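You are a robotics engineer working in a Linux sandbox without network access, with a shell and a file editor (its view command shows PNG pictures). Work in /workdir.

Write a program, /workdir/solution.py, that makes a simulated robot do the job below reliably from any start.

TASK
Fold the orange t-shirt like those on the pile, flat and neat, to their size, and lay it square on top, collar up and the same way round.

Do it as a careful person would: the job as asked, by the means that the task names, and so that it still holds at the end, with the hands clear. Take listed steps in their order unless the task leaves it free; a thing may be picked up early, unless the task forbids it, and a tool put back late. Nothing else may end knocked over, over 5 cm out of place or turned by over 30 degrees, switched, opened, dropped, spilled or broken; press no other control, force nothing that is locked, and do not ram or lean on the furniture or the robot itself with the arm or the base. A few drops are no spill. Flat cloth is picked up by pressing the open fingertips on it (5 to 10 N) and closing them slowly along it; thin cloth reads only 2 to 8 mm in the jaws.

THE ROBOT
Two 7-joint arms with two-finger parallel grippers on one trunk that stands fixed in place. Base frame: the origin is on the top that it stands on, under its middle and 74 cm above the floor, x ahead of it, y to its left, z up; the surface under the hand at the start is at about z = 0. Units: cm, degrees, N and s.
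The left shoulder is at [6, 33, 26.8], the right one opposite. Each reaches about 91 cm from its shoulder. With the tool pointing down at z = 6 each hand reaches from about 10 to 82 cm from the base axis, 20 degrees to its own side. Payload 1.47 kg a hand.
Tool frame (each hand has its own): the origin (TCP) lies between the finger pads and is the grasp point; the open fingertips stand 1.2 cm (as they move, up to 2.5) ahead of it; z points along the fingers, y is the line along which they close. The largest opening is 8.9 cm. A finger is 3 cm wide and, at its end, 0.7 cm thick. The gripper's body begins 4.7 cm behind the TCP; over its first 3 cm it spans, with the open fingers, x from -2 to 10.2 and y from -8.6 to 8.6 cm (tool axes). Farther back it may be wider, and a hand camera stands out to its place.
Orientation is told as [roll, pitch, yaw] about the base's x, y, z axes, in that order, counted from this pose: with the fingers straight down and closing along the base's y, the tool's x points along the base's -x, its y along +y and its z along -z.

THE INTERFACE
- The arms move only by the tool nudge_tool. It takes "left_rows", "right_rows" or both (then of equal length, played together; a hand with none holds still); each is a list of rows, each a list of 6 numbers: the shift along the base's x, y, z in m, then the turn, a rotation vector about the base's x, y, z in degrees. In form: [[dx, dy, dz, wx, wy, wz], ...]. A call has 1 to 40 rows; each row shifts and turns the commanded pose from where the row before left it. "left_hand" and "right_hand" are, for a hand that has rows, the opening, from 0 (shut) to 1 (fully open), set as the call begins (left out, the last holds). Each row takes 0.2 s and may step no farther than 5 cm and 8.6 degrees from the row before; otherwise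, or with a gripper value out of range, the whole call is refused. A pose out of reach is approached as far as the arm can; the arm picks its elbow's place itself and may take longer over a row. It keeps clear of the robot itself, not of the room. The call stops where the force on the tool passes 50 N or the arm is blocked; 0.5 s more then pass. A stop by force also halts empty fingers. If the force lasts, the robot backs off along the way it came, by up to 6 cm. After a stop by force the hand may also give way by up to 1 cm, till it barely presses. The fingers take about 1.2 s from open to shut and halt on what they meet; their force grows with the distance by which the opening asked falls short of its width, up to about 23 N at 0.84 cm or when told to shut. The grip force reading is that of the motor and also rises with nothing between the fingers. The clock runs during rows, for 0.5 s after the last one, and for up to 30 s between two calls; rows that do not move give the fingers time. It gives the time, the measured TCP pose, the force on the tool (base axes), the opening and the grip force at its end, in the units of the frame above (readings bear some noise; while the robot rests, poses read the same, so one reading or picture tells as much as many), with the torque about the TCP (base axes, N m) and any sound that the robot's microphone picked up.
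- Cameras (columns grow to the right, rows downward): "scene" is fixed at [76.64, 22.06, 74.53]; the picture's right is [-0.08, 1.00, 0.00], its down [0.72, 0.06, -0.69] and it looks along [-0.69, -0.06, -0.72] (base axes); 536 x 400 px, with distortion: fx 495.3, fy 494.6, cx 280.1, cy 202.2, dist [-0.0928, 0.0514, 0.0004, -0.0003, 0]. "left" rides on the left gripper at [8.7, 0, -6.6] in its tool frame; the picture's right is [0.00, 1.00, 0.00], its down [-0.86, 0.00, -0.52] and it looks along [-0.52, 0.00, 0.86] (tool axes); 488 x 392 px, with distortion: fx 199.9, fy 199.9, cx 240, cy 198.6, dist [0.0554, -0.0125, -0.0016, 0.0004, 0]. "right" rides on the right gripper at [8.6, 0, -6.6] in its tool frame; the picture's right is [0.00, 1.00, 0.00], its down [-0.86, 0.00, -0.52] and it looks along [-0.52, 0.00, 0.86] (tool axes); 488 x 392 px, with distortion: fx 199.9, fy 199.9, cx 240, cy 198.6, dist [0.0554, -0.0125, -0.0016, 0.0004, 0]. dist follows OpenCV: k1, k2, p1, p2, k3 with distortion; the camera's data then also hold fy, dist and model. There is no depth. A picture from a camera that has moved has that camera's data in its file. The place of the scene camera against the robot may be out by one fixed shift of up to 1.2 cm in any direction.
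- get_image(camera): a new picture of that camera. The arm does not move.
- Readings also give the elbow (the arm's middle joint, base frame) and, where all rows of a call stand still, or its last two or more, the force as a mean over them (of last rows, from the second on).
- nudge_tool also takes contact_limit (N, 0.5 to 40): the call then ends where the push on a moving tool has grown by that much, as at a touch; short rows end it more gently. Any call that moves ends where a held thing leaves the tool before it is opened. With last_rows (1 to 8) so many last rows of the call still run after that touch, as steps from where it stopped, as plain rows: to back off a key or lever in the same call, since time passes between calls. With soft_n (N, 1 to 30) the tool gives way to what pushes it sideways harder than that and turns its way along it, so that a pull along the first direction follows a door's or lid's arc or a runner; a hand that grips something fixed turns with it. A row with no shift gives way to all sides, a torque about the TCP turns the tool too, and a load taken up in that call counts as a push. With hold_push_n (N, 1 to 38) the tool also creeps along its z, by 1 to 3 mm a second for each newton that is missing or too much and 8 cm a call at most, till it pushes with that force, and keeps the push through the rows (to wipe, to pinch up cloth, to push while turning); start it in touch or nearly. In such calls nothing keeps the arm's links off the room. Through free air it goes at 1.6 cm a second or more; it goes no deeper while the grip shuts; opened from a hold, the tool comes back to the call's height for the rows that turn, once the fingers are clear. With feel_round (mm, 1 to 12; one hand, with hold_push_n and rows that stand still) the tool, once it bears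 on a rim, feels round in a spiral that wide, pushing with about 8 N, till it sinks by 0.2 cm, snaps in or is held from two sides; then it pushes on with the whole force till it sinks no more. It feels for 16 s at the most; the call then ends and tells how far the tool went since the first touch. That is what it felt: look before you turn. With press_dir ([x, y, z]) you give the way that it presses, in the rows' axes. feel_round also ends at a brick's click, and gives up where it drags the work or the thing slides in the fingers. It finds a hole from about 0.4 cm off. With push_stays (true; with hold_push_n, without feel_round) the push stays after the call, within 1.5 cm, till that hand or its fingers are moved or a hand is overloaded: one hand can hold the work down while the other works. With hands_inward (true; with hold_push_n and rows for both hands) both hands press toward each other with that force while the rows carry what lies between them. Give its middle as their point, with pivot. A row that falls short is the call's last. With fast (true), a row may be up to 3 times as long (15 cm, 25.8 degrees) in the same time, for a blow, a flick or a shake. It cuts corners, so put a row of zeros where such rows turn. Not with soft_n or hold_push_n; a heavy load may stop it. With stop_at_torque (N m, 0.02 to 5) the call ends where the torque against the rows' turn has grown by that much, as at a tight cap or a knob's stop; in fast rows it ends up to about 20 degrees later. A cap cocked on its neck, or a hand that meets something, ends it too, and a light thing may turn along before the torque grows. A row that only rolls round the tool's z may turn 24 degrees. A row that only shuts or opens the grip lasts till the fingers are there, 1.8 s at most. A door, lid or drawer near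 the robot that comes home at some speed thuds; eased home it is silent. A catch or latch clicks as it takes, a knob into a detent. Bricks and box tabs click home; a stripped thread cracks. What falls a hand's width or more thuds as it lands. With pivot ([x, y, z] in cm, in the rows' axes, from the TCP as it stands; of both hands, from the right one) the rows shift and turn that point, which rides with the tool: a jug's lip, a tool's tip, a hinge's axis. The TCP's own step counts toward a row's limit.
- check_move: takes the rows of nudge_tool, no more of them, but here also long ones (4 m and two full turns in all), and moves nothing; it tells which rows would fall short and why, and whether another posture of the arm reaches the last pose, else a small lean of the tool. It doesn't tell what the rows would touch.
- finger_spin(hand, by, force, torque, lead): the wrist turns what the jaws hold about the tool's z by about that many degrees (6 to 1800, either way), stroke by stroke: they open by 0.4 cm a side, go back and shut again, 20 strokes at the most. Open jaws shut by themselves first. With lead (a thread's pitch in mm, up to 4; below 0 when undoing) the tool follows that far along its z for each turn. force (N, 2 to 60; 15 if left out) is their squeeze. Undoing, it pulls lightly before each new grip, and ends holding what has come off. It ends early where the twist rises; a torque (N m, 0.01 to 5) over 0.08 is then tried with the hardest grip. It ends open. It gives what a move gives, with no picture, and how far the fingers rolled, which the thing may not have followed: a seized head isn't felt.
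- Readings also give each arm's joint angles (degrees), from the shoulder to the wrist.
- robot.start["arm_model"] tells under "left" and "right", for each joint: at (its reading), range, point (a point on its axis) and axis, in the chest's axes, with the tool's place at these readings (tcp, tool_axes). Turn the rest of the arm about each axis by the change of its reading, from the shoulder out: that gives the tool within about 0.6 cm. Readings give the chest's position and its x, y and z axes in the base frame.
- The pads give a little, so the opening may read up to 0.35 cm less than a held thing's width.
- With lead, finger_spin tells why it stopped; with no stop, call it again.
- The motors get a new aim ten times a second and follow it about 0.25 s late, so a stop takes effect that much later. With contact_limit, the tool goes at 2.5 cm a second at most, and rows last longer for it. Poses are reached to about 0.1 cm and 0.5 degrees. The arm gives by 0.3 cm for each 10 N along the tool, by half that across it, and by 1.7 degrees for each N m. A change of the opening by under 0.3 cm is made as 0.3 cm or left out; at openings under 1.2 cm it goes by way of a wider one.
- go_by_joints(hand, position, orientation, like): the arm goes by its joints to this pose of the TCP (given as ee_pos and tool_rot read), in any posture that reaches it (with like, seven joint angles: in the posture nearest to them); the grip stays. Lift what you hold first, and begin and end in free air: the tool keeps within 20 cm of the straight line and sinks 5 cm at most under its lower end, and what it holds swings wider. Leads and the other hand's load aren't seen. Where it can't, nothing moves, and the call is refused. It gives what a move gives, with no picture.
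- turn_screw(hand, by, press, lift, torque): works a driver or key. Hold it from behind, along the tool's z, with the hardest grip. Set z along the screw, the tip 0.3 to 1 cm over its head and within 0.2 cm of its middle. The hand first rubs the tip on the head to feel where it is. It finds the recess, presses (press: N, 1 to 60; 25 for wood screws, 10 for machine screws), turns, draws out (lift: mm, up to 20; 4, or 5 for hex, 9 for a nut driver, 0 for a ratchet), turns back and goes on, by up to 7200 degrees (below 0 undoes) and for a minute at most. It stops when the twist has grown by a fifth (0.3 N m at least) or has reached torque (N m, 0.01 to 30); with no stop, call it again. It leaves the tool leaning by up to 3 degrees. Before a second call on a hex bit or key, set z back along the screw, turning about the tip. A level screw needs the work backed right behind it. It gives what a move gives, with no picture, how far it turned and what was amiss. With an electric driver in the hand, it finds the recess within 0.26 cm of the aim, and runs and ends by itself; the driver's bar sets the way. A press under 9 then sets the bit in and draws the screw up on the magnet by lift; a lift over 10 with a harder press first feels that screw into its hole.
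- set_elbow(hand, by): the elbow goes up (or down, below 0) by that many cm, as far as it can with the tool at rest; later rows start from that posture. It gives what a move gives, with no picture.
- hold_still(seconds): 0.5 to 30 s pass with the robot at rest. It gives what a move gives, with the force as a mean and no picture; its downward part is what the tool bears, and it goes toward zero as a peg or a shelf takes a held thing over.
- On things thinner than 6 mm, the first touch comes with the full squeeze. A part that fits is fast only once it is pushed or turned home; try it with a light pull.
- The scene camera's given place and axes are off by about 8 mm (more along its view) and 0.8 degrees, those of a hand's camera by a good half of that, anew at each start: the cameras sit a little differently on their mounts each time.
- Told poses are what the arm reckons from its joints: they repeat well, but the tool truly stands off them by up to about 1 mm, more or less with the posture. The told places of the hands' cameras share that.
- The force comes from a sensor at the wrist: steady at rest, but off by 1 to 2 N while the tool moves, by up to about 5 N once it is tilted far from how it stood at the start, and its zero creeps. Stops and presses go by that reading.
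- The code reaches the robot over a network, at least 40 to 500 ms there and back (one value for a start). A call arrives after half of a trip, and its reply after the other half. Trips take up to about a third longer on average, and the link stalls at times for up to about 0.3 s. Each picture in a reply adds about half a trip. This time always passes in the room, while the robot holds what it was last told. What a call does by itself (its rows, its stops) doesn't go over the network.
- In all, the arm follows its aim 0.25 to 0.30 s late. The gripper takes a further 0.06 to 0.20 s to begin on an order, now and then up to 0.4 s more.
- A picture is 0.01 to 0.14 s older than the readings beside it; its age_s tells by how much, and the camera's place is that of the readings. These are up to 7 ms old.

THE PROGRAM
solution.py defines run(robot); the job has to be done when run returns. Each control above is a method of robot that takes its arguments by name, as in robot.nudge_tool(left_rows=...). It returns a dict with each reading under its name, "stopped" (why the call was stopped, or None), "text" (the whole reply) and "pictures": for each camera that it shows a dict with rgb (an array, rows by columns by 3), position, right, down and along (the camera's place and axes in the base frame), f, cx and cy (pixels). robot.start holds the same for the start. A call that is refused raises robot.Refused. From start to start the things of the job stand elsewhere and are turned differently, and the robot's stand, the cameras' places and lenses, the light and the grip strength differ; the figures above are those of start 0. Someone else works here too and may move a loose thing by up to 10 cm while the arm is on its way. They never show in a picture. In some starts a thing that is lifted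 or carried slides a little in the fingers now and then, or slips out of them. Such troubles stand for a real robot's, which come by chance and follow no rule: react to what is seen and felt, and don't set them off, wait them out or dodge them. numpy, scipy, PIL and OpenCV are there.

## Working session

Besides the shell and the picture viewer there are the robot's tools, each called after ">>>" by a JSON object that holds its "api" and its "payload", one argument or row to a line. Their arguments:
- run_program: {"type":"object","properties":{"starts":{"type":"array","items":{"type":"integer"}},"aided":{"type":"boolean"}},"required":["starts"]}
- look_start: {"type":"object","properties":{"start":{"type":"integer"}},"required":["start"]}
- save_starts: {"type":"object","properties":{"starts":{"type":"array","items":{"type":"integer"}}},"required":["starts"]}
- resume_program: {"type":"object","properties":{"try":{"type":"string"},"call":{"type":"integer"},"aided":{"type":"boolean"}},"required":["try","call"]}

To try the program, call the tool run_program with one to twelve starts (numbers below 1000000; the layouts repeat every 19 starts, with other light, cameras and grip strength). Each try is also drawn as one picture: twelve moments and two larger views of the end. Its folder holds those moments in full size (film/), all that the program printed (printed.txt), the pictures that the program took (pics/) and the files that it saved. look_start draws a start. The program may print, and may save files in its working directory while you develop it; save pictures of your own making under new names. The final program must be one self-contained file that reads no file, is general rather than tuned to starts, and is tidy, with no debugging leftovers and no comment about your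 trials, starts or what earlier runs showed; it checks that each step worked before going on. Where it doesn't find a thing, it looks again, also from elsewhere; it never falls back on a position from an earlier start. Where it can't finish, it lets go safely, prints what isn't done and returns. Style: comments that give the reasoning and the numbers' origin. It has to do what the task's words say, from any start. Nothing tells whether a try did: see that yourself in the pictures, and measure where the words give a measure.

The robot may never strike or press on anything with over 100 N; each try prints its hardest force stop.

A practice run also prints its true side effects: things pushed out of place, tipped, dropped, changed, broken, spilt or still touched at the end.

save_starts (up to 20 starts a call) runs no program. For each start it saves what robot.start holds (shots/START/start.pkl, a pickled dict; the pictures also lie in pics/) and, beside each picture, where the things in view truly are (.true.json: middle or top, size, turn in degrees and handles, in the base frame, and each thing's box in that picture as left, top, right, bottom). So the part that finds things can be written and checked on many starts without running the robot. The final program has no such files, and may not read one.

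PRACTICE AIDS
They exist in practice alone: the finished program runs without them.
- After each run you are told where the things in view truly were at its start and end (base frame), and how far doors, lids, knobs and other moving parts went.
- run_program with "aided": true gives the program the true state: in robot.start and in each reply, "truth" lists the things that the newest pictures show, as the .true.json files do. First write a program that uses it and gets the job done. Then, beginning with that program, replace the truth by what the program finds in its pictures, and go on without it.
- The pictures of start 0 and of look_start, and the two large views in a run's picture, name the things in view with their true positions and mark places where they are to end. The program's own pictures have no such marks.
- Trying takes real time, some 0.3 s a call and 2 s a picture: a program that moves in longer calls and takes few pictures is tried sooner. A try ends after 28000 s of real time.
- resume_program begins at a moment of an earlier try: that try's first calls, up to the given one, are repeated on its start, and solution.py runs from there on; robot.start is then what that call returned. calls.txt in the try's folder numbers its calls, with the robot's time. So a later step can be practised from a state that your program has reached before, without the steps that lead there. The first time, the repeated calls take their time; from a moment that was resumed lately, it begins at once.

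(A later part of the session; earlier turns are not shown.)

```bash
cd /workdir && cat src/d_job.py src/z_dbg.py dev/s4.py dev/mk.sh dev/sum.sh dev/tp.py dev/crop.py
```

```text
# ---------------------------------------------------------------- the job

def arc(start, end, height, lean=(0.0, 0.0), count=14):
    """Poses on half an ellipse from start to end, leaning by `lean` more at its top."""
    way = []
    for t in np.linspace(0, 1, count + 1)[1:]:
        p = start + (end - start) * t
        p[:2] = start[:2] + (end[:2] - start[:2]) * (1 - np.cos(np.pi * t)) / 2
        p[2] += height * np.sin(np.pi * t)
        p[4:] += np.asarray(lean) * np.sin(np.pi * t)
        way.append(p)
    return way


def at_height(p, z):
    return np.r_[p[:2], z, p[3:]]


class Job:
    def __init__(self, robot):
        self.robot, self.arms = robot, Arms(robot)
        self.mounts = {hand: np.zeros(6) for hand in HANDS}
        self.shirt = self.pile = self.pile_top = None

    # ------------------------------------------------------------ looking

    def shoot(self, hand, tag=''):
        reply = self.robot.get_image(camera=hand)
        self.arms.n += 1; self.truth = reply.get('truth')  # DEV
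        pickle.dump(dict(reply["pictures"][hand], hand=hand, mount=self.mounts.get(hand, np.zeros(6)), truth=self.truth, o=getattr(self, 'F0', Frame((45, 2), 135)).origin, u=getattr(self, 'F0', Frame((45, 2), 135)).u), open(f'p{self.arms.n:03d}_{tag or hand}.pkl', 'wb'))  # DEV
        note(f'[{self.arms.n}] pic {hand} {tag}')  # DEV
        return Shot(hand, reply["pictures"][hand], self.mounts)

    def left_aside(self):
        """A way for the left hand up and out of the right camera's view."""
        return [self.arms.raised("left", 10), pose((52, 44), 20, np.clip(self.arms.at["left"][3], -225, -90))]

    def look(self, xy, z, height, yaw, tag=''):
        """The whole outline of the cloth around xy, seen by the right hand from above."""
        way = self.left_aside()
        if np.linalg.norm(self.arms.at["left"][:3] - way[-1][:3]) > 1:
            # Round the front of the left arm's foot, which its hand cannot pass closely.
            if self.arms.at["left"][0] < 25:
                way.insert(1, pose((34, 14), 12, way[-1][3]))
            self.arms.move({"left": way, "right": [self.arms.raised("right", 14)]}, FULL_OPEN)
        for more, turn in ((0, yaw), (4, yaw), (4, -135), (4, -45 if yaw < -135 else -225)):
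            self.arms.move({"right": [view_pose(xy, height + more, turn)]}, FULL_OPEN)
            outline = self.shoot("right", tag).outline_near(xy, z)
            if outline is not None and outline.whole:
                return outline
            if outline is not None:
                xy = outline.centre
        raise Trouble("the shirt is not to be seen as a whole")

    def look_at_shirt(self, tag=''):
        frame = self.shirt.frame
        outline = self.look(frame.at(self.shirt.length / 2, 0), 0.3, 44, frame.angle - 360, tag)
        s = self.shirt = Shirt(outline, frame.angle)
        note('SHIRT', tag, s.frame.origin, s.frame.angle, 'len', s.length, 'edges-', np.array([s.edge(-1, a, a + 3) for a in (1.5, 10, 18, 26, 32)]), 'edges+', np.array([s.edge(1, a, a + 3) for a in (1.5, 10, 18, 26, 32)]))  # DEV
        return self.shirt

    def survey(self):
        """Finds the shirt, and calibrates both cameras on its outline from several sides."""
        arms = self.arms
        outlines = [self.look(np.array([31.0, 15.0]), 0.3, 44, -215, 'first')]
        middle = outlines[0].centre
        # Views that differ in height and in place show a mount's turn, those that differ in
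        # yaw show its shift. The left hand keeps in front of its foot, for its elbow's sake.
        views = [("right", (8, 8), 30, -135), ("right", (-2, -10), 34, -135), ("right", (2, -6), 30, -45),
                 ("left", (22, 20), 32, -90), ("left", (12, 0), 32, -90), ("left", (12, 6), 34, -150)]
        for hand, offset, height, yaw in views:
            ways = {hand: [view_pose(middle + offset, height, yaw)]}
            if hand == "left":
                ways["right"] = [pose((40, -24), 24, -135)]
            arms.move(ways, FULL_OPEN)
            outlines.append(self.shoot(hand, 'cal').outline_near(middle, 0.3))
        outlines = [o for o in outlines if o is not None]
        mounts, agreement = fit_mounts(outlines)
        if agreement < 0.6 or len(outlines) < 6:
            raise Trouble("the views of the shirt do not agree")
        self.mounts.update(mounts)
        first = outlines[0]
        self.shirt = Shirt(Outline(first.shot, first.rays, first.seen, first.z))

    def measure_pile(self):
        """Finds the pile: its place, the way its collars point, its size and its height."""
        guess = np.array([62.0, 44.0]) if self.pile is None else self.pile.frame.origin
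        height = self.pile_top or 5.0

        def view(xy, camera_height):
            self.arms.move({"left": [self.arms.raised("left", 14), view_pose(xy, camera_height, -90)]}, FULL_OPEN)
            shot = self.shoot("left", 'pile')
            found = [Outline(shot, rays, seen, height) for rays, seen in shot.blobs]
            found = [o for o in found if 200 < o.area < 800 and o.white_print()[1] > 5
                     and np.linalg.norm(o.centre - self.shirt.outline.centre) > 20]
            return min(found, key=lambda o: np.linalg.norm(o.centre - guess), default=None)

        for offset in ((0, 0), (-6, 16), (-6, -16)):
            found = view(guess + offset, 38)
            if found is not None:
                break
        else:
            raise Trouble("the pile is not to be seen")
        # Two lines of sight to the middle of the print cross at the height of the top.
        views = [view(found.centre + offset, 32) for offset in ((-14, 1), (0, 1))]
        if any(o is None or not o.whole for o in views):
            raise Trouble("the pile is not to be seen as a whole")
        rows, sums = [], []
        for o in views:
            place = o.shot.camera()[0]
            slope = (o.white_print()[0] - place[:2]) / (o.z - place[2])
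            rows += [[1, 0, -slope[0]], [0, 1, -slope[1]]]
            sums += list(place[:2] - slope * place[2])
        crossing = np.linalg.lstsq(np.array(rows), np.array(sums), rcond=None)[0]
        miss = np.abs(np.array(rows) @ crossing - sums).max()
        if miss > 0.5 or not 1 < crossing[2] < 15:
            raise Trouble("the pile moved while it was measured")
        # A folded shirt is widest about 1 cm under its top. The print lies low on the chest, so
        # the collar is on the far side of the middle from it.
        above = Outline(views[1].shot, views[1].rays, views[1].seen, crossing[2] - 1)
        self.pile = Packet(above, heading(above.centre - crossing[:2]))
        self.pile_top = crossing[2]
        note('PILE', self.pile.frame.origin, self.pile.frame.angle - 90, 'size', self.pile.width, self.pile.length, 'top', crossing[2], 'miss', miss, 'print', self.pile.frame.local(crossing[:2]), [round(o.white_print()[1]) for o in views])  # DEV

    def pinch(self, grips, outline, opening, force, clear):
        """Pinches the cloth at the given poses; `clear` is a height just over the cloth."""
        hands = list(grips)
        self.arms.move({hand: [at_height(p, clear + 2)] for hand, p in grips.items()}, opening)
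        for hand in hands:
            there = self.shoot(hand, 'hover').outline_near(grips[hand][:2], outline.z, 30)
            note('share', hand, there and there.share_on(outline, grips[hand][:2]))  # DEV
            if there is None or there.share_on(outline, grips[hand][:2]) < 0.6:
                raise Trouble("the shirt no longer lies where it was seen")
        self.arms.move({hand: [at_height(p, clear)] for hand, p in grips.items()})
        # The press closes in at 1.6 cm a second or more, and a row takes 0.2 s.
        self.arms.stay(hands, 3 + int(np.ceil(2.4 * clear)), hold_push_n=force)
        self.arms.stay(hands, 2, 0.0, hold_push_n=force)
        self.arms.stay(hands, 1)
        note('PINCH', [self.arms.width(h) for h in hands])  # DEV
        # One ply, doubled, reads 0.15 cm; empty jaws read 0.
        if min(self.arms.width(hand) for hand in hands) < 0.09:
            raise Trouble("a pinch caught no cloth")

    def release(self, hands, onward):
        """Opens wide, so that the pinched ridge springs flat, and leaves on the way it points."""
        self.arms.stay(hands, 1, 5.0)
        ways = {}
        for hand in hands:
            p = self.arms.at[hand]
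            ways[hand] = [p + np.r_[2 * onward, 0, 0, 0, 0], p + np.r_[3 * onward, 2, 0, 0, 0]]
        self.arms.move(ways, step=1.4)

    # ------------------------------------------------------------ folding

    def fold_side(self, side, crease):
        """Lays one side, with its sleeve, over the back, along the line `crease` from the middle."""
        shirt, opening = self.shirt, 2.8
        frame, yaw = shirt.frame, shirt.frame.angle - 360
        tip, lower = shirt.cuff(side)
        along = (lower - tip) / np.linalg.norm(lower - tip)
        outward = side * np.array([along[1], -along[0]])
        toe = np.clip(np.degrees(np.arctan2(outward[0], side * outward[1])), -25, 25) * side
        # The jaws straddle the edge 2 cm from the corner, the outer one 0.4 cm off the cloth.
        inset = opening / 2 - 0.4
        spots = {"left": (tip + 2 * along - inset * outward, toe),
                 "right": (shirt.hem_corner(side) + [2, -side * inset], 0.0)}
        grips = {hand: pose(frame.at(*uv), 0, yaw + turn) for hand, (uv, turn) in spots.items()}
        note('SIDE', side, 'tip', tip, 'lower', lower, 'toe', toe, 'hem', shirt.hem_corner(side))  # DEV
        self.arms.move({"right": [at_height(grips["right"], 12)]}, opening)
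        via = [pose(frame.at(16, 0), 12, yaw)] if side < 0 else []
        self.arms.move({"left": via + [at_height(grips["left"], 9)]}, opening)
        self.pinch(grips, shirt.outline, opening, 6, 0.8)
        ways = {}
        for hand, ((u, v), turn) in spots.items():
            # The inner finger has drawn the whole shirt outward as it shut.
            line = side * (crease + V.get('drag' + hand[0], {'left': 1.9, 'right': 1.4}[hand]))
            end = pose(frame.at(u, 2 * line - v), 2.4, yaw - turn)
            # The left hand leans at the top of its arc, else its elbow backs toward the wall.
            height, lean = (0.62, 22 * frame.u) if hand == "left" else (0.75, (0, 0))
            ways[hand] = arc(self.arms.at[hand], end, height * abs(v - line), lean)
        self.arms.move(ways)
        self.release(HANDS, -side * frame.v)

    def take_corners(self, frame, spots, outline, opening, force, clear):
        """Pinches an edge that lies across frame.u at its two corners.

        Both hands face the same way, which keeps the wrists mid-range; so they would touch at
        11 cm apart, and the corners are 14 cm apart.
        """
        yaw = frame.angle - 270
        grips = {hand: pose(frame.at(*spots[hand]), 0, yaw) for hand in HANDS}
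        self.arms.move({"right": [at_height(grips["right"], 14)]}, opening)
        self.arms.move({"left": [pose(frame.at(*spots["left"] + [0, 8]), 11, yaw)]}, opening)
        self.pinch(grips, outline, opening, force, clear)

    def part_hands(self, frame):
        """Takes both hands up, apart and back from the left arm's foot."""
        ways = {}
        for hand, side in zip(HANDS, (1, -1)):
            p = self.arms.raised(hand, 9)
            ways[hand] = [p, pose(p[:2] - 8 * frame.u + 6 * side * frame.v, 13, p[3])]
        self.arms.move(ways)

    def fold_in_half(self, length):
        """Lays the hem on the shoulders, so that `length` is left from the fold to the collar."""
        shirt, opening = self.shirt, V.get('hw', 2.8)
        frame, yaw = shirt.frame, shirt.frame.angle - 270
        spots = {hand: shirt.hem_corner(side) + [opening / 2 - 0.4, -V.get('hin', 1.8) * side]
                 for hand, side in zip(HANDS, (1, -1))}
        note('HALF', spots['left'], spots['right'])  # DEV
        self.take_corners(frame, spots, shirt.outline, opening, 6, 1.2)
        pull, lean = V.get('pull', 7), V.get('lean', 25)
        pulled = {hand: pose(frame.at(spots[hand][0] - pull, spots[hand][1]), 1.2, yaw) for hand in HANDS}
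        self.arms.move({hand: [at_height(self.arms.at[hand], 1.2), pulled[hand]] for hand in HANDS}, step=2)
        ways = {}
        for hand, (u, v) in spots.items():
            line = shirt.length - length - pull - V.get('hdrag', 1.2)
            end = pose(frame.at(2 * line - (u - pull), v), 3.0, yaw, lean * frame.u)
            ways[hand] = arc(pulled[hand], end, V.get('hh', 0.75) * (line - u + pull), count=20)
        self.arms.move(ways)
        self.release(HANDS, frame.u * 0.5)
        self.part_hands(frame)
        return frame.at(shirt.length - pull - 1 - length / 2, 0)

    def look_at_packet(self, xy, angle, tag=''):
        p = Packet(self.look(xy, 0.8, 32, -135, tag), angle)
        note('PACKET', tag, p.frame.origin, p.frame.angle, 'size', p.width, p.length, 'fill', p.outline.area / p.width / p.length, 'print', p.frame.local(p.outline.white_print()[0]), p.outline.white_print()[1])  # DEV
        return p

    def turn_over(self, packet):
        """Hangs the packet from the corners of its fold and lays it down on its other face."""
        frame, opening, length = packet.frame, 3.6, packet.length
        spots = {}
        for hand, side in zip(HANDS, (1, -1)):
            v = side * (packet.edge(side, 2 - length / 2, 6 - length / 2) - V.get('fin', 2.3))
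            spots[hand] = np.array([packet.fold_at(v) + opening / 2 - 0.5, v])
        self.take_corners(frame, spots, packet.outline, opening, 8, 2.6)
        middle = (spots["left"] + spots["right"]) / 2
        held = frame.moved(*middle)
        goal = Frame(self.shirt.frame.at(25, 9), frame.angle - V.get('fturn', 25))
        stations = [(held.moved(1, 0), 4), (held.moved(5, 0), 13), (held.moved(6, 0), length + 1.5),
                    (goal.moved(-22, 0), length + 1.5), (goal.moved(-17, 0), length - 2),
                    (goal.moved(-9, 0), 12), (goal.moved(-3, 0), 5.5), (goal, 2.8)]
        ways = {hand: [pose(f.at(*spots[hand] - middle), z, f.angle - 270) for f, z in stations]
                for hand in HANDS}
        self.arms.move({hand: way[:4] for hand, way in ways.items()}, step=2.0)
        self.shoot('scene', 'hang')  # DEV
        self.arms.move({hand: way[4:] for hand, way in ways.items()}, step=2.0)
        self.release(HANDS, goal.u * 0.3)
        self.part_hands(goal)
        return goal.at(-length / 2, 0), goal.angle + 180

KEYS=[38.33,44.0,37.21,43.46,45.32,41.87,39.61,37.44,32.1,39.51,41.32,41.78,37.05,40.15,40.89,40.11,43.94,41.13,40.16]
def layout(robot): return int(np.argmin([abs(k-robot.start['left_ee_pos'][0]) for k in KEYS]))
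def take_fold(j,p,yaw):
    F=p.frame; w=3.6
    g=pose(F.at(p.fold_at(0)+w/2-0.5,0),0,yaw)
    j.arms.move({'right':[j.arms.raised('right',20),pose((40,-20),22,-135)]})
    j.arms.move({'left':[at_height(g,12)]},w)
    j.pinch({'left':g},p.outline,w,8,2.6)
    return g
def watch(j):
    j.arms.move({'right':[pose((52,8),26,-128,-75*unit(-128))]},8.9)
def finish(j,yaw):
    G=j.pile.frame; a=j.arms
    j.shoot('right','laid')
    j.release(['left'],-G.u*0.3)
    a.move({'left':[a.raised('left',16),view_pose(G.origin,34,yaw if yaw>-200 else -270)]},8.9)
    j.F0=G
    o=j.shoot('left','end').outline_near(G.origin,j.pile_top+0.8); q=G.local(o.points)
    note('END u',q[:,0].min(),q[:,0].max(),'v',q[:,1].min(),q[:,1].max()); j.shoot('right','endR')
def drag(j,p,mode):
    G=j.pile.frame; a=j.arms; T=j.pile_top; L=j.pile.length
    h0=nearest_turn(p.frame.angle-180,110); h1=nearest_turn(G.angle-180,-45)
    g=take_fold(j,p,h0-270)
    zc,back={'low':(9.5,13),'high':(14,9),'hang':(T+p.length+0.5,0)}[mode]
    S=g[:2]
    if mode=='hang':
        a.move({'left':[pose(S+unit(h0)*-2,6,h0-270),pose(S-unit(h0)*7+[6,0],p.length,h0-270)]},step=2)
        watch(j); j.shoot('right','hangR')
        a.move({'left':[pose((48,30),zc,(h0+h1)/2-270),pose(G.at(L/2+5,0),zc,h1-270)]},step=2.5)
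        j.shoot('right','over')
        way=[(L/2-3,T+p.length-2.5),(L/2-10,T+12),(-L/2+3,T+6),(-L/2+1.0,T+2.6)]
        a.move({'left':[pose(G.at(u,0),z,h1-270) for u,z in way]},step=1.6)
        return finish(j,h1-270)
    # the tail keeps to the table and goes round the pile
    A0=S-back*unit(h0); b0=nearest_turn(heading(A0-G.origin),200); r0=np.linalg.norm(A0-G.origin); r1=L/2+1+back
    pts=[]
    for t in np.linspace(0,1,41):
        b=b0+(G.angle-b0)*t; r=r0+(r1-r0)*t+ (25-r1)*np.sin(np.pi*t)**0.7
        pts.append(G.origin+r*unit(b))
    pts=np.array(pts); hs=np.degrees(np.unwrap(np.radians(heading(np.gradient(pts,axis=0).T)))); hs+=nearest_turn(hs[0],h0)-hs[0]
    way=[pose(S,4,h0-270),pose(S,zc,h0-270)]
    for h in np.linspace(h0,hs[0],5)[1:]: way.append(pose(A0+back*unit(h),zc,h-270))
    for A,h in list(zip(pts,hs))[3::3]: way.append(pose(A+back*unit(h),zc,h-270))
    for h in np.linspace(hs[-2],h1,6)[1:]: way.append(pose(pts[-1]+back*unit(h),zc,h-270))
    a.move({'left':way[:10]},step=2.5); watch(j); j.shoot('right','way')
    a.move({'left':way[10:]},step=2.5); j.shoot('right','edge')
    if mode=='low': up=[(L/2-4,T+6),(0,T+7.5)]
    else: up=[(L/2-4,T+10),(0,T+10)]
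    a.move({'left':[pose(G.at(u,0),z,h1-270) for u,z in up]},step=1.6); j.shoot('right','over')
    a.move({'left':[pose(G.at(u,0),z,h1-270) for u,z in [(-L/2+4,T+5.5),(-L/2+1.0,T+2.6)]]},step=1.6)
    finish(j,h1-270)
def hangflip(j,p,lean):
    G=j.pile.frame; a=j.arms; T=j.pile_top; L=j.pile.length; F=p.frame
    y0=F.angle-450; g=take_fold(j,p,y0); S=g[:2]; zc=T+p.length-2
    a.move({'left':[pose(S+F.u,4,y0),pose(S+6*F.u,13,y0,lean*F.u/2),pose(S+8*F.u,p.length+2,y0,lean*F.u)]},step=1.8)
    watch(j); j.shoot('right','hangR')
    y1=G.angle-270
    a.move({'left':[pose((45,28),zc,(y0+y1)/2,lean*unit((y0+y1)/2+90)),pose(G.at(L/2+5,0),zc,y1,-lean*G.u)]},step=2.5)
    j.shoot('right','over')
    way=[(L/2-3,T+p.length-3.5,1),(L/2-10,T+11,0.7),(-L/2+3,T+5.5,0.3),(-L/2+1.0,T+2.6,0)]
    a.move({'left':[pose(G.at(u,0),z,y1,-k*lean*G.u) for u,z,k in way]},step=1.6)
    finish(j,y1)
def run(robot):
    V.update({0:dict(m='low'),1:dict(m='high'),2:dict(m='hang'),3:dict(m=0),4:dict(m=40),5:dict(m=-40),6:dict(m='high'),7:dict(m='low'),
              8:dict(m='hang'),9:dict(m='high'),10:dict(m=0),11:dict(m=20)}.get(layout(robot),{}))
    j=Job(robot)
    try:
        j.survey(); j.F0=j.shirt.frame; j.measure_pile()
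        W=j.pile.width+0.3
        for side in (1,-1):
            j.look_at_shirt('top%d'%(side<0)); j.fold_side(side,W/2)
        s=j.look_at_shirt('top2')
        c=j.fold_in_half(20.2)
        p=j.look_at_packet(c,s.frame.angle,'top3')
        if isinstance(V['m'],str):
            p=j.look_at_packet(*j.turn_over(p),'top4')
            drag(j,p,V['m'])
        else: hangflip(j,p,V['m'])
    except Trouble as e: print('STOP',e); note('STOP',e)
#!/bin/bash
cd /workdir; cat src/a_head.py src/b_arms.py src/c_eyes.py src/d_job.py src/z_dbg.py "$@" > solution.py; python -m py_compile solution.py; date
#!/bin/bash
# sum.sh RUNNO pattern
cd /workdir; for d in $(ls -d runs/$1_start* | sort -t t -k3 -n); do echo "== ${d#runs/} $(grep ^PINCH $d/log.txt | sed 's/PINCH//; s/, / /g' | tr -d '\n')"; grep -E "${2:-^(STOP|PACKET|END)}|reach|short|stopped" $d/log.txt | cut -c1-${3:-170}; done
import sys, glob, os, pickle; sys.path.insert(0,'/workdir/dev')
from vis import *
# tp.py out cols u0,u1,v0,v1,z,res files...
out=sys.argv[1]; cols=int(sys.argv[2]); ims=[]
for f in sys.argv[3:]:
    if ',' in f and not os.path.exists(f): box=None if f=='raw,' else [float(x) for x in f.split(',')]; continue
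    p=pickle.load(open(f,'rb'))
    im=p['rgb'][:,:,::-1].copy() if box is None else ortho(p,p['o'],p['u'],box[0:2],box[2:4],z=box[4],res=box[5])
    cv2.putText(im,f.split('/')[-2][:12]+' '+os.path.basename(f)[1:-4],(20,26),0,0.45,(0,255,0),1); ims.append(im)
h=max(i.shape[0] for i in ims); w=max(i.shape[1] for i in ims)
ims=[cv2.copyMakeBorder(i,0,h-i.shape[0],0,w-i.shape[1],0) for i in ims]
while len(ims)%cols: ims.append(np.zeros_like(ims[0]))
cv2.imwrite(out,np.vstack([np.hstack(ims[i:i+cols]) for i in range(0,len(ims),cols)]))
import sys, os, pickle, cv2, numpy as np
out=sys.argv[1]; cols=int(sys.argv[2]); x0,x1,y0,y1,sc=[float(v) for v in sys.argv[3].split(',')]; ims=[]
for f in sys.argv[4:]:
    p=pickle.load(open(f,'rb')); im=p['rgb'][int(y0):int(y1),int(x0):int(x1),::-1]
    im=cv2.resize(im,None,fx=sc,fy=sc,interpolation=cv2.INTER_CUBIC)
    cv2.putText(im,f.split('/')[-2][4:]+' '+os.path.basename(f)[1:-4],(3,14),0,0.45,(0,255,0),1); ims.append(im)
while len(ims)%cols: ims.append(np.zeros_like(ims[0]))
cv2.imwrite(out,np.vstack([np.hstack(ims[i:i+cols]) for i in range(0,len(ims),cols)]))
```

View /workdir/start0/pics/000_scene.png

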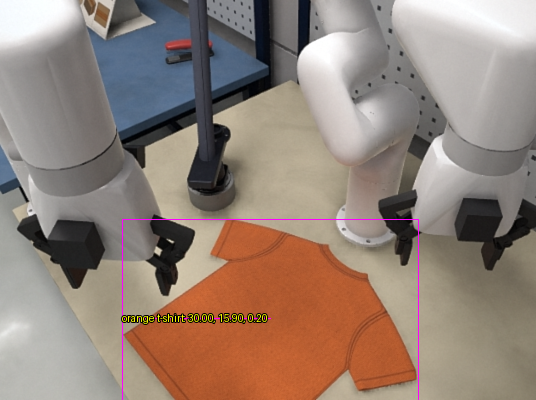

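```bash
cd /workdir && ls runs | sed 's/_start.*//' | sort | uniq -c; cat dev/kin.py | head -80; dev/sum.sh 013 | head -60
```

```text
      1 002
      1 003
      2 004
      1 005
      1 006
      4 007
      1 008
      1 009
      1 010
     12 011
      8 012
     12 013
      1 014
     12 015
import pickle, numpy as np
from scipy.spatial.transform import Rotation as Rot
from scipy.optimize import least_squares
D=pickle.load(open('/workdir/shots/0/start.pkl','rb')); M=D['arm_model']; CH=np.array([0,0,26.81])
DOWN=np.array([[-1.,0,0],[0,1,0],[0,0,-1]])
def fk(h,q):
    m=M[h]; R=np.eye(3); t=np.zeros(3); pts=[]
    for i in range(7):
        p=np.array(m['point'][i]); a=np.array(m['axis'][i]); a=a/np.linalg.norm(a)
        pts.append(R@p+t+CH)
        r=Rot.from_rotvec(a*np.radians(q[i]-m['at'][i])).as_matrix()
        t=R@(p-r@p)+t; R=R@r
    return R@np.array(m['tcp'])+t+CH, R@np.array(m['tool_axes']).T, np.array(pts)
def ik(h,p,Rm,q0):
    lo,hi=np.array(M[h]['range']).T; q0=np.clip(q0,lo+1e-3,hi-1e-3)
    def f(q):
        a,B,_=fk(h,q); return np.r_[a-p,Rot.from_matrix(B@(Rm@DOWN).T).as_rotvec(degrees=True)*0.5,(q-q0)*0.001]
    r=least_squares(f,q0,bounds=(lo,hi)); return r.x,np.linalg.norm(r.fun[:6])
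if __name__=='__main__':
    print(fk('left',[-13.2, -4.0, 8.3, 162.4, 1.6, 21.6, 131.7])[0], fk('right',[45.8, 50.5, -0.1, 75.7, 0.4, 53.9, -92.6])[0])
    for z in (3,10,20,30):
        print('z',z)
        for r in (12,15,18,20,22,25,30,60,65,70,72,74,76,78):
            q,e=ik('left',np.array([6+r,33,z]),Rot.from_euler('z',-90,degrees=True).as_matrix(),np.array([0,0,0,140,0,40,90.]))
            print(r,np.round(q),round(e,2))
== 013_start0 
STOP the pile is not to be seen as a whole
== 013_start1  [0.28 0.36] [0.32 0.24] [0.32 0.36]
[68] t=118.4 real=283 rows=3 open=None {}  right hand out of reach, approached as far as the arm can: row 2 (row 2: joint 1 at its end (1 is at the shoulder); short by 0.
STOP the right hand fell short of its aim
== 013_start2 
STOP the pile is not to be seen as a whole
== 013_start3 
STOP the pile is not to be seen as a whole
== 013_start4 
STOP the pile is not to be seen as a whole
== 013_start5 
STOP the pile is not to be seen as a whole
== 013_start6 
STOP the pile is not to be seen as a whole
== 013_start7  [0.35 0.35] [0.38 0.28] [0.32 0.35]
PACKET [29.07, 18.51] 148.75 19.3 20.52
== 013_start8 
STOP the pile is not to be seen as a whole
== 013_start9  [0.24 0.4] [0.33 0.4] [0.35 0.33]
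PACKET [27.0, 18.53] 137.82 19.34 21.23
== 013_start10 
STOP the pile is not to be seen as a whole
== 013_start11  [0.56 0.23] [0.26 0.33] [0.33 0.33]
PACKET [29.41, 16.67] 142.97 18.73 20.72
```

```bash
cd /workdir && for f in e4 e5 e6 e7 e8 e9; do echo "=== $f"; cat dev/$f.py | cut -c1-200; done
```

```text
=== e4
def run(robot):
    b=Bot(robot); F=Frame([48.55,2.05],[-0.7458,0.6662]); print(F.o,F.u)
    y=np.radians(26); G=Frame([68.2,40.9],[-np.sin(y),np.cos(y)])
    v0=1.6; w=5.0; uf=4.5; sp=-270
    b.go('clear',right=[([28,-18,28],yawrot(-60))],left=[([42,38,25],yawrot(-180)),F.pose(14,15,18,spin=sp)],step=4.8,astep=8.4)
    u0=uf-0.4+w/2
    b.go('above',left=[F.pose(u0,v0,8,spin=sp),F.pose(u0,v0,2.2,spin=sp)],grip={'left':w/8.9},step=4.8)
    b.still('press',['left'],7,hold_push_n=6)
    b.pic('left',F)
    b.still('shut',['left'],2,hold_push_n=6,grip={'left':0})
    b.pic('left',F); b.pic('scene')
    b.go('lift',left=[F.pose(u0+2,v0,7,spin=sp),F.pose(u0+8,v0,16,spin=sp),F.pose(u0+12,v0,27,spin=sp)],step=2)
    b.pic('scene',F)
    # aim the right camera at the pile
    R=yawrot(50)*Rot.from_euler('y',-35,degrees=True)
    b.go('turn',left=[F.pose(18,8,28,spin=-190),G.pose(16,0,28,spin=-90)],right=[([52,8,24],R)],step=2.5,astep=7)
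    b.pic('scene',F); b.pic('right')
    b.go('lower',left=[G.pose(14,0,20,spin=-90),G.pose(4,0,18,spin=-90)],step=1.5)
    b.pic('right',F)
    b.go('lay',left=[G.pose(-3,0,13,spin=-90),G.pose(-7,0,7.5,spin=-90)],step=1.5)
    b.pic('right',F); b.pic('left')
    b.still('open',['left'],3,grip={'left':0.6})
    b.go('away',left=[(b.p['left']-G.u*2+Z*1,None),(b.p['left']-G.u*2+Z*8,None)],step=1.5)
    b.pic('right',G)
    close_look(b,G,'left',0,0,30,-90)
=== e5
def main(robot):
    b=Bot(robot); F=frame_of(robot.start); b.frame(F)
    key=round(robot.start['left_ee_pos'][0])
    V={38:dict(),44:dict(w=2.2,zs=0.6),37:dict(lean=25),43:dict(toe=-25,su=28.2,sv=22.6)}[key]
    b.go('turn',left=[F.pose(20,28,22,-90),F.pose(22,26,16,-180)],right=[F.pose(5,-5,25,-90),F.pose(2,5,16,-180)])
    side(b,F,1,**V)
    look(b,F,19,0,42,'top1')
    c=F.uv(b.truth['neck'])[1]
    side(b,F,-1,c=c,**V)
    look(b,F,19,0,42,'top2')
    c=F.uv(b.truth['neck'])[1]
    half(b,F,c)
    look(b,F,15,0,32,'top3')
=== e6
def main(robot):
    b=Bot(robot); F=F3; b.frame(F)
    w=4.0; ve=-6.6; v0=ve-0.5+w/2
    def P(h,v,z,lv=0): return F.pose(21.8,v,z,-12,lv) if h=='left' else F.pose(8.2,v,z,-180,lv)
    b.go('above',left=[F.pose(22,22,20,-90),F.pose(22,8,12,-30),P('left',v0,6),P('left',v0,2)],right=[F.pose(0,-8,20,-150),P('right',v0,7),P('right',v0,2)],grip={'left':w,'right':w})
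    b.pinch(H,7)
    b.pic('scene','pinch')
    b.go('lift',**{h:[P(h,v0+1,4),P(h,v0+6,12),P(h,v0+8,18)] for h in H},step=2)
    b.pic('scene','hang')
    b.go('lay',**{h:[P(h,v0+12,14),P(h,v0+20,5,-10),P(h,v0+23,1.8,-20)] for h in H},step=1.6)
    b.pic('scene','laid')
    b.still('open',H,1,grip={'left':4,'right':4})
    b.go('away',**{h:[P(h,v0+26,2.8,-20),P(h,v0+27,7,-10)] for h in H},step=1.3)
    b.go('look',left=[F.pose(22,30,18,-90),park(F)],right=[b.up('right',14),F.view(14,10,32)],grip={'right':8.9})
    b.pic('right','top4'); b.pic('scene','end')
=== e7
def main(robot):
    b=Bot(robot); F=F3; G=G3; b.frame(F)
    w=3.6; uf=6.2; v0=2.6; sp=-270; u0=uf-0.5+w/2
    b.go('clear',right=[([30,-14,28],yawrot(-128))],left=[F.pose(14,15,18,sp)])
    b.go('above',left=[F.pose(u0,v0,8,sp),F.pose(u0,v0,2.2,sp)],grip={'left':w})
    b.pinch(['left'],8,8)
    b.pic('left','pinch')
    C=F.P(u0+7,v0,0); h0=F.yaw; h1=26
    pts=[]
    for h in np.linspace(h0,h1,14):
        a=np.radians(h); pts.append(heading_pose(C+7*np.array([np.cos(a),np.sin(a),0])+(h-h0)/(h1-h0)*5*F.v,h,2.5,sp))
    b.go('turn',left=pts,step=1.5)
    b.pic('scene','turned')
    b.go('drag',left=[heading_pose(G.P(0,-16,0),40,3,sp),heading_pose(G.P(0,-12,0),30,9,sp),heading_pose(G.P(0,-7,0),h1,9.5,sp)],step=1.6)
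    b.go('w',right=[watch(G)])
    b.pic('right','climb'); b.pic('left','climb')
    b.go('drag',left=[heading_pose(G.P(0,-2,0),h1,8,sp),heading_pose(G.P(0,8,0),h1,7.2,sp)],step=1.5)
    b.pic('right','laid'); b.pic('left','laid')
    b.still('open',['left'],2,grip={'left':5})
    b.go('away',left=[(b.p['left']+G.v*2+Z*1,None),(b.p['left']+G.v*2+Z*8,None)],step=1.5)
    b.frame(G)
    b.go('look',left=[G.view(0,0,34,-270-90+26-26,25)] if 0 else [G.view(0,0,34,-270,10)],grip={'left':8.9})
    b.pic('left','top'); b.pic('right','end')
=== e8
def main(robot):
    b=Bot(robot); F=F3; G=G3; b.frame(F)
    v0=2.6; sp=-270; u0=7.4
    b.go('lift',left=[F.pose(u0+1,v0,4,sp),F.pose(u0+7,v0,14,sp),F.pose(u0+12,v0,23,sp)],right=[([45,-18,22],yawrot(-100)*Rot.from_euler('y',75,degrees=True))],step=1.6)
    b.pic('scene','hang'); b.pic('left','hang');b.pic('right','hang')
    b.go('turn',left=[F.pose(20,12,24,-190),G.pose(15,-3,24,-100),G.pose(14,0,22.5,-90)],step=2.5,astep=7)
    b.go('w',right=[watch(G)])
    b.frame(G)
    b.pic('right','over')
    b.go('lay',left=[G.pose(7,0,22,-90),G.pose(0,0,17,-90)],step=1.5)
    b.pic('right','mid');b.pic('left','mid')
    b.go('lay',left=[G.pose(-6,0,11,-90),G.pose(-8.6,0,7.6,-90)],step=1.5)
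    b.pic('left','laid')
    b.still('open',['left'],2,grip={'left':5})
    b.go('away',left=[(b.p['left']-G.u*1+Z*1,None),(b.p['left']+Z*8,None)],step=1.5)
    b.go('look',left=[G.view(0,0,32,-90,10)],grip={'left':8.9})
    b.pic('left','top'); b.pic('right','end')
=== e9
KEYS=[38.33,44.0,37.21,43.46,45.32,41.87,39.61,37.44,32.1,39.51,41.32,41.78,37.05,40.15,40.89,40.11,43.94,41.13,40.16]
def layout(robot): return int(np.argmin([abs(k-robot.start['left_ee_pos'][0]) for k in KEYS]))
def side2(b,F,sg,w=2.8,out=0.4,lean=0,zs=0.8,sweep=3.5,c=0,hgt=0.7,toe=-25,su=28.2,sv=22.6,op=2.6,zend=1.1,htoe=0,hu=2.0,over=0,f=6,lean0=0):
    hv=15+out-w/2; sv=sv+0.3-w/2+(out-0.4)
    L=lambda v,z,lv=0,lu=0,k=1:F.pose(su,c+sg*v,z,-180+sg*toe*k,sg*lv,lu)
    Rr=lambda v,z,lv=0,k=1:F.pose(hu,c+sg*v,z,-180+sg*htoe*k,sg*lv)
    via=[F.pose(16,c,12,-180)] if sg<0 else []
    b.go('above',left=via+[L(sv,7,lean0),L(sv,0.8,lean0)],right=[Rr(hv,10,lean0),Rr(hv,0.8,lean0)],grip={'left':w,'right':w})
    b.pinch(H,f=f)
    b.pic('right','pinch')
    fv=9.3+(w/2-out+0.2)
    def arc(P,v0,t,h,**k):
        d=v0-fv
        return P(fv+d*np.cos(np.pi*t)-over*t,0.3+(zend-0.3)*t+h*d*np.sin(np.pi*t),lean0+(lean-lean0)*t,**k)
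    T=np.linspace(0,1,15)[1:]
    b.path('fold',left=[arc(L,sv,t,hgt,lu=22*np.sin(np.pi*t),k=1-2*t) for t in T],right=[arc(Rr,hv,t,0.9,k=1-2*t) for t in T])
    b.pic('right','held');b.pic('left','heldL')
    b.still('open',H,1,grip={'left':op,'right':op})
    b.pic('right','open')
    le,re=2*fv-sv-over,2*fv-hv-over
    zz=zs+abs(np.sin(np.radians(lean)))*op/2
    b.go('sweep',left=[L(le-0.5,zz+0.2,lean,k=-1),L(le-sweep,zz+0.2,lean,k=-1),L(le-sweep-1,4,lean,k=-1)],right=[Rr(re-0.5,zz,lean,k=-1),Rr(re-sweep,zz,lean,k=-1),Rr(re-sweep-1,4,lean,k=-1)],step=1.3)
    b.pic('right','swept')
def main(robot):
    b=Bot(robot); F=frame_of(robot.start); b.frame(F)
    V={0:dict(zs=1.2),
       1:dict(zs=1.6,zend=1.6),
       2:dict(zs=1.2,op=1.4,sweep=3),
       3:dict(zs=2.4,zend=2.4,op=5,sweep=2),
       4:dict(lean=40,zs=1.0,zend=1.6),
       5:dict(w=3.6,out=1.2,zs=1.2),
       6:dict(zs=1.0,op=4.5,sweep=4.5),
       7:dict(zs=1.2,htoe=35,hu=1.4),
       8:dict(zs=1.2,htoe=-35,hu=2.4),
       9:dict(lean=55,zs=1.0,zend=1.4,op=2.0),
       10:dict(zs=1.2,w=3.6,out=0.4,op=3.4,sweep=4.5),
       11:dict(zs=1.2,w=4.4,out=2.4)}[layout(robot)]
    b.go('turn',left=[F.pose(20,28,22,-90),F.pose(22,26,16,-180)],right=[F.pose(5,-5,25,-90),F.pose(2,5,16,-180)])
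    side2(b,F,1,**V)
    look(b,F,19,3,34,'top1')
```

```bash
cd /workdir && ls runs/015_start3 runs/015_start3/film; cat runs/015_start3/log.txt | cut -c1-200 | tail -40; cat shots/3/pics/*scene.true.json | head -60
```

```text
runs/015_start3:
calls.txt
film
film.png
log.txt
p003_first.pkl
p005_first.pkl
p007_cal.pkl
p009_cal.pkl
p011_cal.pkl
p013_cal.pkl
p015_cal.pkl
p017_cal.pkl
p019_pile.pkl
p021_pile.pkl
p023_pile.pkl
p026_top0.pkl
p030_hover.pkl
p031_hover.pkl
p041_top1.pkl
p045_hover.pkl
p046_hover.pkl
p056_top2.pkl
p060_hover.pkl
p061_hover.pkl
pics
printed.txt
solution.py

runs/015_start3/film:
00_0s.png
01_16s.png
02_23s.png
03_35s.png
04_49s.png
05_55s.png
06_69s.png
07_74s.png
08_85s.png
09_98s.png
10_105s.png
11_114s.png
     r [43.8, -0.9, 2.1, -221.3, -0.4, -0.0] F [-0.2, -0.2, 0.1] w 5.05 g 0.0 q [27, 21, 12, 122, -7, 37, 86]
[53] t=93.0 real=496 rows=4 open=None {} 
     l [30.5, 24.5, 4.2, -246.3, -0.1, 0.1] F [0.1, 0.0, -0.2] w 5.05 g 0.0 q [-3, -25, 28, 169, 20, 35, -61]
     r [45.8, 1.3, 4.1, -221.2, -0.4, -0.0] F [-0.1, -0.3, 0.0] w 5.05 g 0.1 q [28, 24, 12, 114, -7, 42, 87]
[54] t=95.9 real=499 rows=11 open=8.9 {} 
     l [52.0, 44.0, 19.9, -225.0, 0.1, 0.0] F [0.0, -0.1, 0.0] w 8.88 g 0.1 q [-24, 0, 11, 116, 0, 62, -58]
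     r [45.8, 1.4, 14.0, -221.3, -0.4, -0.0] F [-0.1, -0.1, 0.1] w 8.84 g 0.1 q [27, 14, 14, 109, -4, 56, 84]
[55] t=98.5 real=501 rows=8 open=8.9 {} 
     r [30.5, 20.0, 33.0, -221.1, 11.3, -9.7] F [0.3, 0.3, 0.5] w 8.84 g 0.1 q [60, 32, 20, 53, -24, 102, 115]
[56] pic right top2
SHIRT top2 [49.37, 2.16] 139.0 len 39.2 edges- [8.71, 8.78, 8.8, 8.62, 8.4] edges+ [8.76, 9.01, 8.93, 8.69, 8.6]
HALF [1.02, 6.96] [0.68, -6.91]
[57] t=102.0 real=506 rows=12 open=2.8 {} 
     r [44.3, -2.7, 14.0, -130.8, 0.3, 0.2] F [-0.4, -0.2, 0.3] w 2.84 g 0.1 q [19, 7, 19, 119, -3, 53, -8]
[58] t=105.2 real=509 rows=12 open=2.8 {} 
     l [58.5, 14.3, 11.0, -131.0, -0.1, -0.2] F [0.3, 0.2, -0.3] w 2.81 g 0.1 q [2, 23, 19, 103, -8, 54, 74]
[59] t=106.5 real=512 rows=3 open=2.8 {} 
     l [53.7, 9.1, 2.8, -130.0, -1.3, -0.8] F [12.2, 12.6, -5.4] w 2.81 g 0.1 q [8, 27, 19, 112, -11, 42, 83]
     r [44.0, -2.9, 3.2, -130.5, 1.9, 2.2] F [-12.8, -12.9, 6.0] w 2.84 g 0.0 q [20, 17, 17, 127, -8, 32, -5]
[60] pic left hover
share left 0.84
[61] pic right hover
share right 1.0
[62] t=108.1 real=518 rows=1 open=None {} 
     l [53.5, 8.9, 0.7, -129.9, -1.2, -1.1] F [22.6, 20.5, -15.9] w 2.81 g 0.1 q [9, 30, 18, 112, -12, 39, 84]
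     r [43.6, -3.4, 1.3, -130.5, 1.2, 0.8] F [-23.0, -20.4, 16.5] w 2.84 g 0.0 q [20, 19, 17, 128, -10, 32, -3]
[63] t=110.0 real=536 rows=6 open=None {'hold_push_n': 6} 
     l [53.9, 8.6, 0.4, -130.4, -1.3, -2.3] F [17.9, 24.7, 6.6] w 2.9 g 2.4 q [8, 31, 18, 112, -11, 38, 82]
     r [43.9, -3.3, 1.1, -131.2, 0.8, 0.8] F [-21.6, -22.8, 7.1] w 2.84 g 0.1 q [21, 20, 16, 127, -10, 32, -3]
[64] t=111.8 real=556 rows=2 open=0.0 {'hold_push_n': 6} 
     l [54.0, 8.6, 0.3, -130.5, -1.0, -2.3] F [17.9, 24.3, 7.3] w 0.33 g 25.1 q [8, 31, 18, 112, -11, 38, 83]
     r [43.9, -3.3, 1.1, -131.1, 0.9, 0.8] F [-21.2, -23.2, 7.6] w 0.17 g 24.6 q [21, 20, 16, 127, -10, 32, -2]
[65] t=112.8 real=566 rows=1 open=None {} 
     l [54.0, 8.6, 0.3, -130.5, -1.0, -2.4] F [17.9, 24.4, 7.5] w 0.33 g 24.7 q [8, 31, 18, 112, -11, 38, 83]
     r [43.9, -3.3, 1.1, -131.1, 0.9, 0.8] F [-21.2, -23.2, 7.5] w 0.17 g 24.8 q [21, 20, 16, 127, -10, 32, -3]
PINCH [0.33, 0.17]
[66] t=114.4 real=581 rows=5 open=None {} stopped in row 5 (left hand): the arm was blocked (hand on the other arm); the commanded pose is now the measured one
     l [55.7, 7.0, 0.4, -130.0, -1.4, -1.2] F [0.5, -0.5, 2.5] w 0.33 g 24.9 q [11, 34, 17, 105, -12, 42, 84]
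     r [45.7, -5.4, 1.2, -130.9, 0.5, 0.4] F [-0.1, -0.9, 0.4] w 0.17 g 24.5 q [18, 21, 16, 126, -10, 33, -6]
STOP stopped in row 5 (left hand): the arm was blocked (hand on the other arm); the commanded pose is now the measured one
{"time_s": 0.0, "things": [{"name": "orange t-shirt", "centre": [33.3, 15.7, 0.2], "corners": [[58.6, 13.3, 0.2], [41.2, 39.6, 0.3], [10.4, 5.3, 0.3], [38.5, -9.2, 0.3]], "top_z": 0.8, "own_corners": [[58.6, 13.3, 0.2], [38.5, -9.2, 0.3], [10.4, 5.3, 0.3], [41.2, 39.6, 0.3]], "lies_open": 1.0, "neck": [19.9, 27.8, 0.2], "box": [109, 224, 371, 413]}, {"name": "folded orange t-shirt", "centre": [68.2, 40.9, 5.1], "size": [18.0, 19.9, 2.0], "yaw": 26.0, "tilt": 0, "foot_top_z": [4.1, 6.1]}, {"name": "folded orange t-shirt", "centre": [68.3, 41.4, 3.0], "size": [18.0, 19.9, 2.0], "yaw": 27.0, "tilt": 0, "foot_top_z": [1.8, 4.3]}, {"name": "folded orange t-shirt", "centre": [68.1, 40.5, 1.0], "size": [18.0, 19.9, 2.0], "yaw": 25.0, "tilt": 0, "foot_top_z": [-0.2, 2.2]}, {"name": "hard hat", "centre": [46.7, 87.7, 7.0], "size": [22.5, 28.6, 14.0], "yaw": 125.0, "tilt": 0, "foot_top_z": [0.0, 14.1]}]}
```

```bash
cd /workdir && python dev/tp.py tmp/a.png 4 raw, $(for s in 0 1 2 3 4 5 6 7; do ls runs/015_start$s/p003_first.pkl; done) && python - <<'E'
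import cv2
im=cv2.imread('/workdir/tmp/a.png'); cv2.imwrite('/workdir/tmp/a.png',cv2.resize(im,None,fx=0.7,fy=0.7,interpolation=cv2.INTER_AREA))
E
ls runs/013_start7; python dev/tp.py tmp/b.png 3 5,40,-16,16,0.8,0.08 runs/013_start7/*top3.pkl runs/013_start9/*top3.pkl runs/013_start11/*top3.pkl
```

```text
calls.txt
film
film.png
log.txt
p003_first.pkl
p005_cal.pkl
p007_cal.pkl
p009_cal.pkl
p011_cal.pkl
p013_cal.pkl
p015_cal.pkl
p017_pile.pkl
p019_pile.pkl
p021_pile.pkl
p024_top0.pkl
p028_hover.pkl
p029_hover.pkl
p039_top1.pkl
p043_hover.pkl
p044_hover.pkl
p054_top2.pkl
p058_hover.pkl
p059_hover.pkl
p066_held.pkl
p072_top3.pkl
pics
printed.txt
solution.py
```

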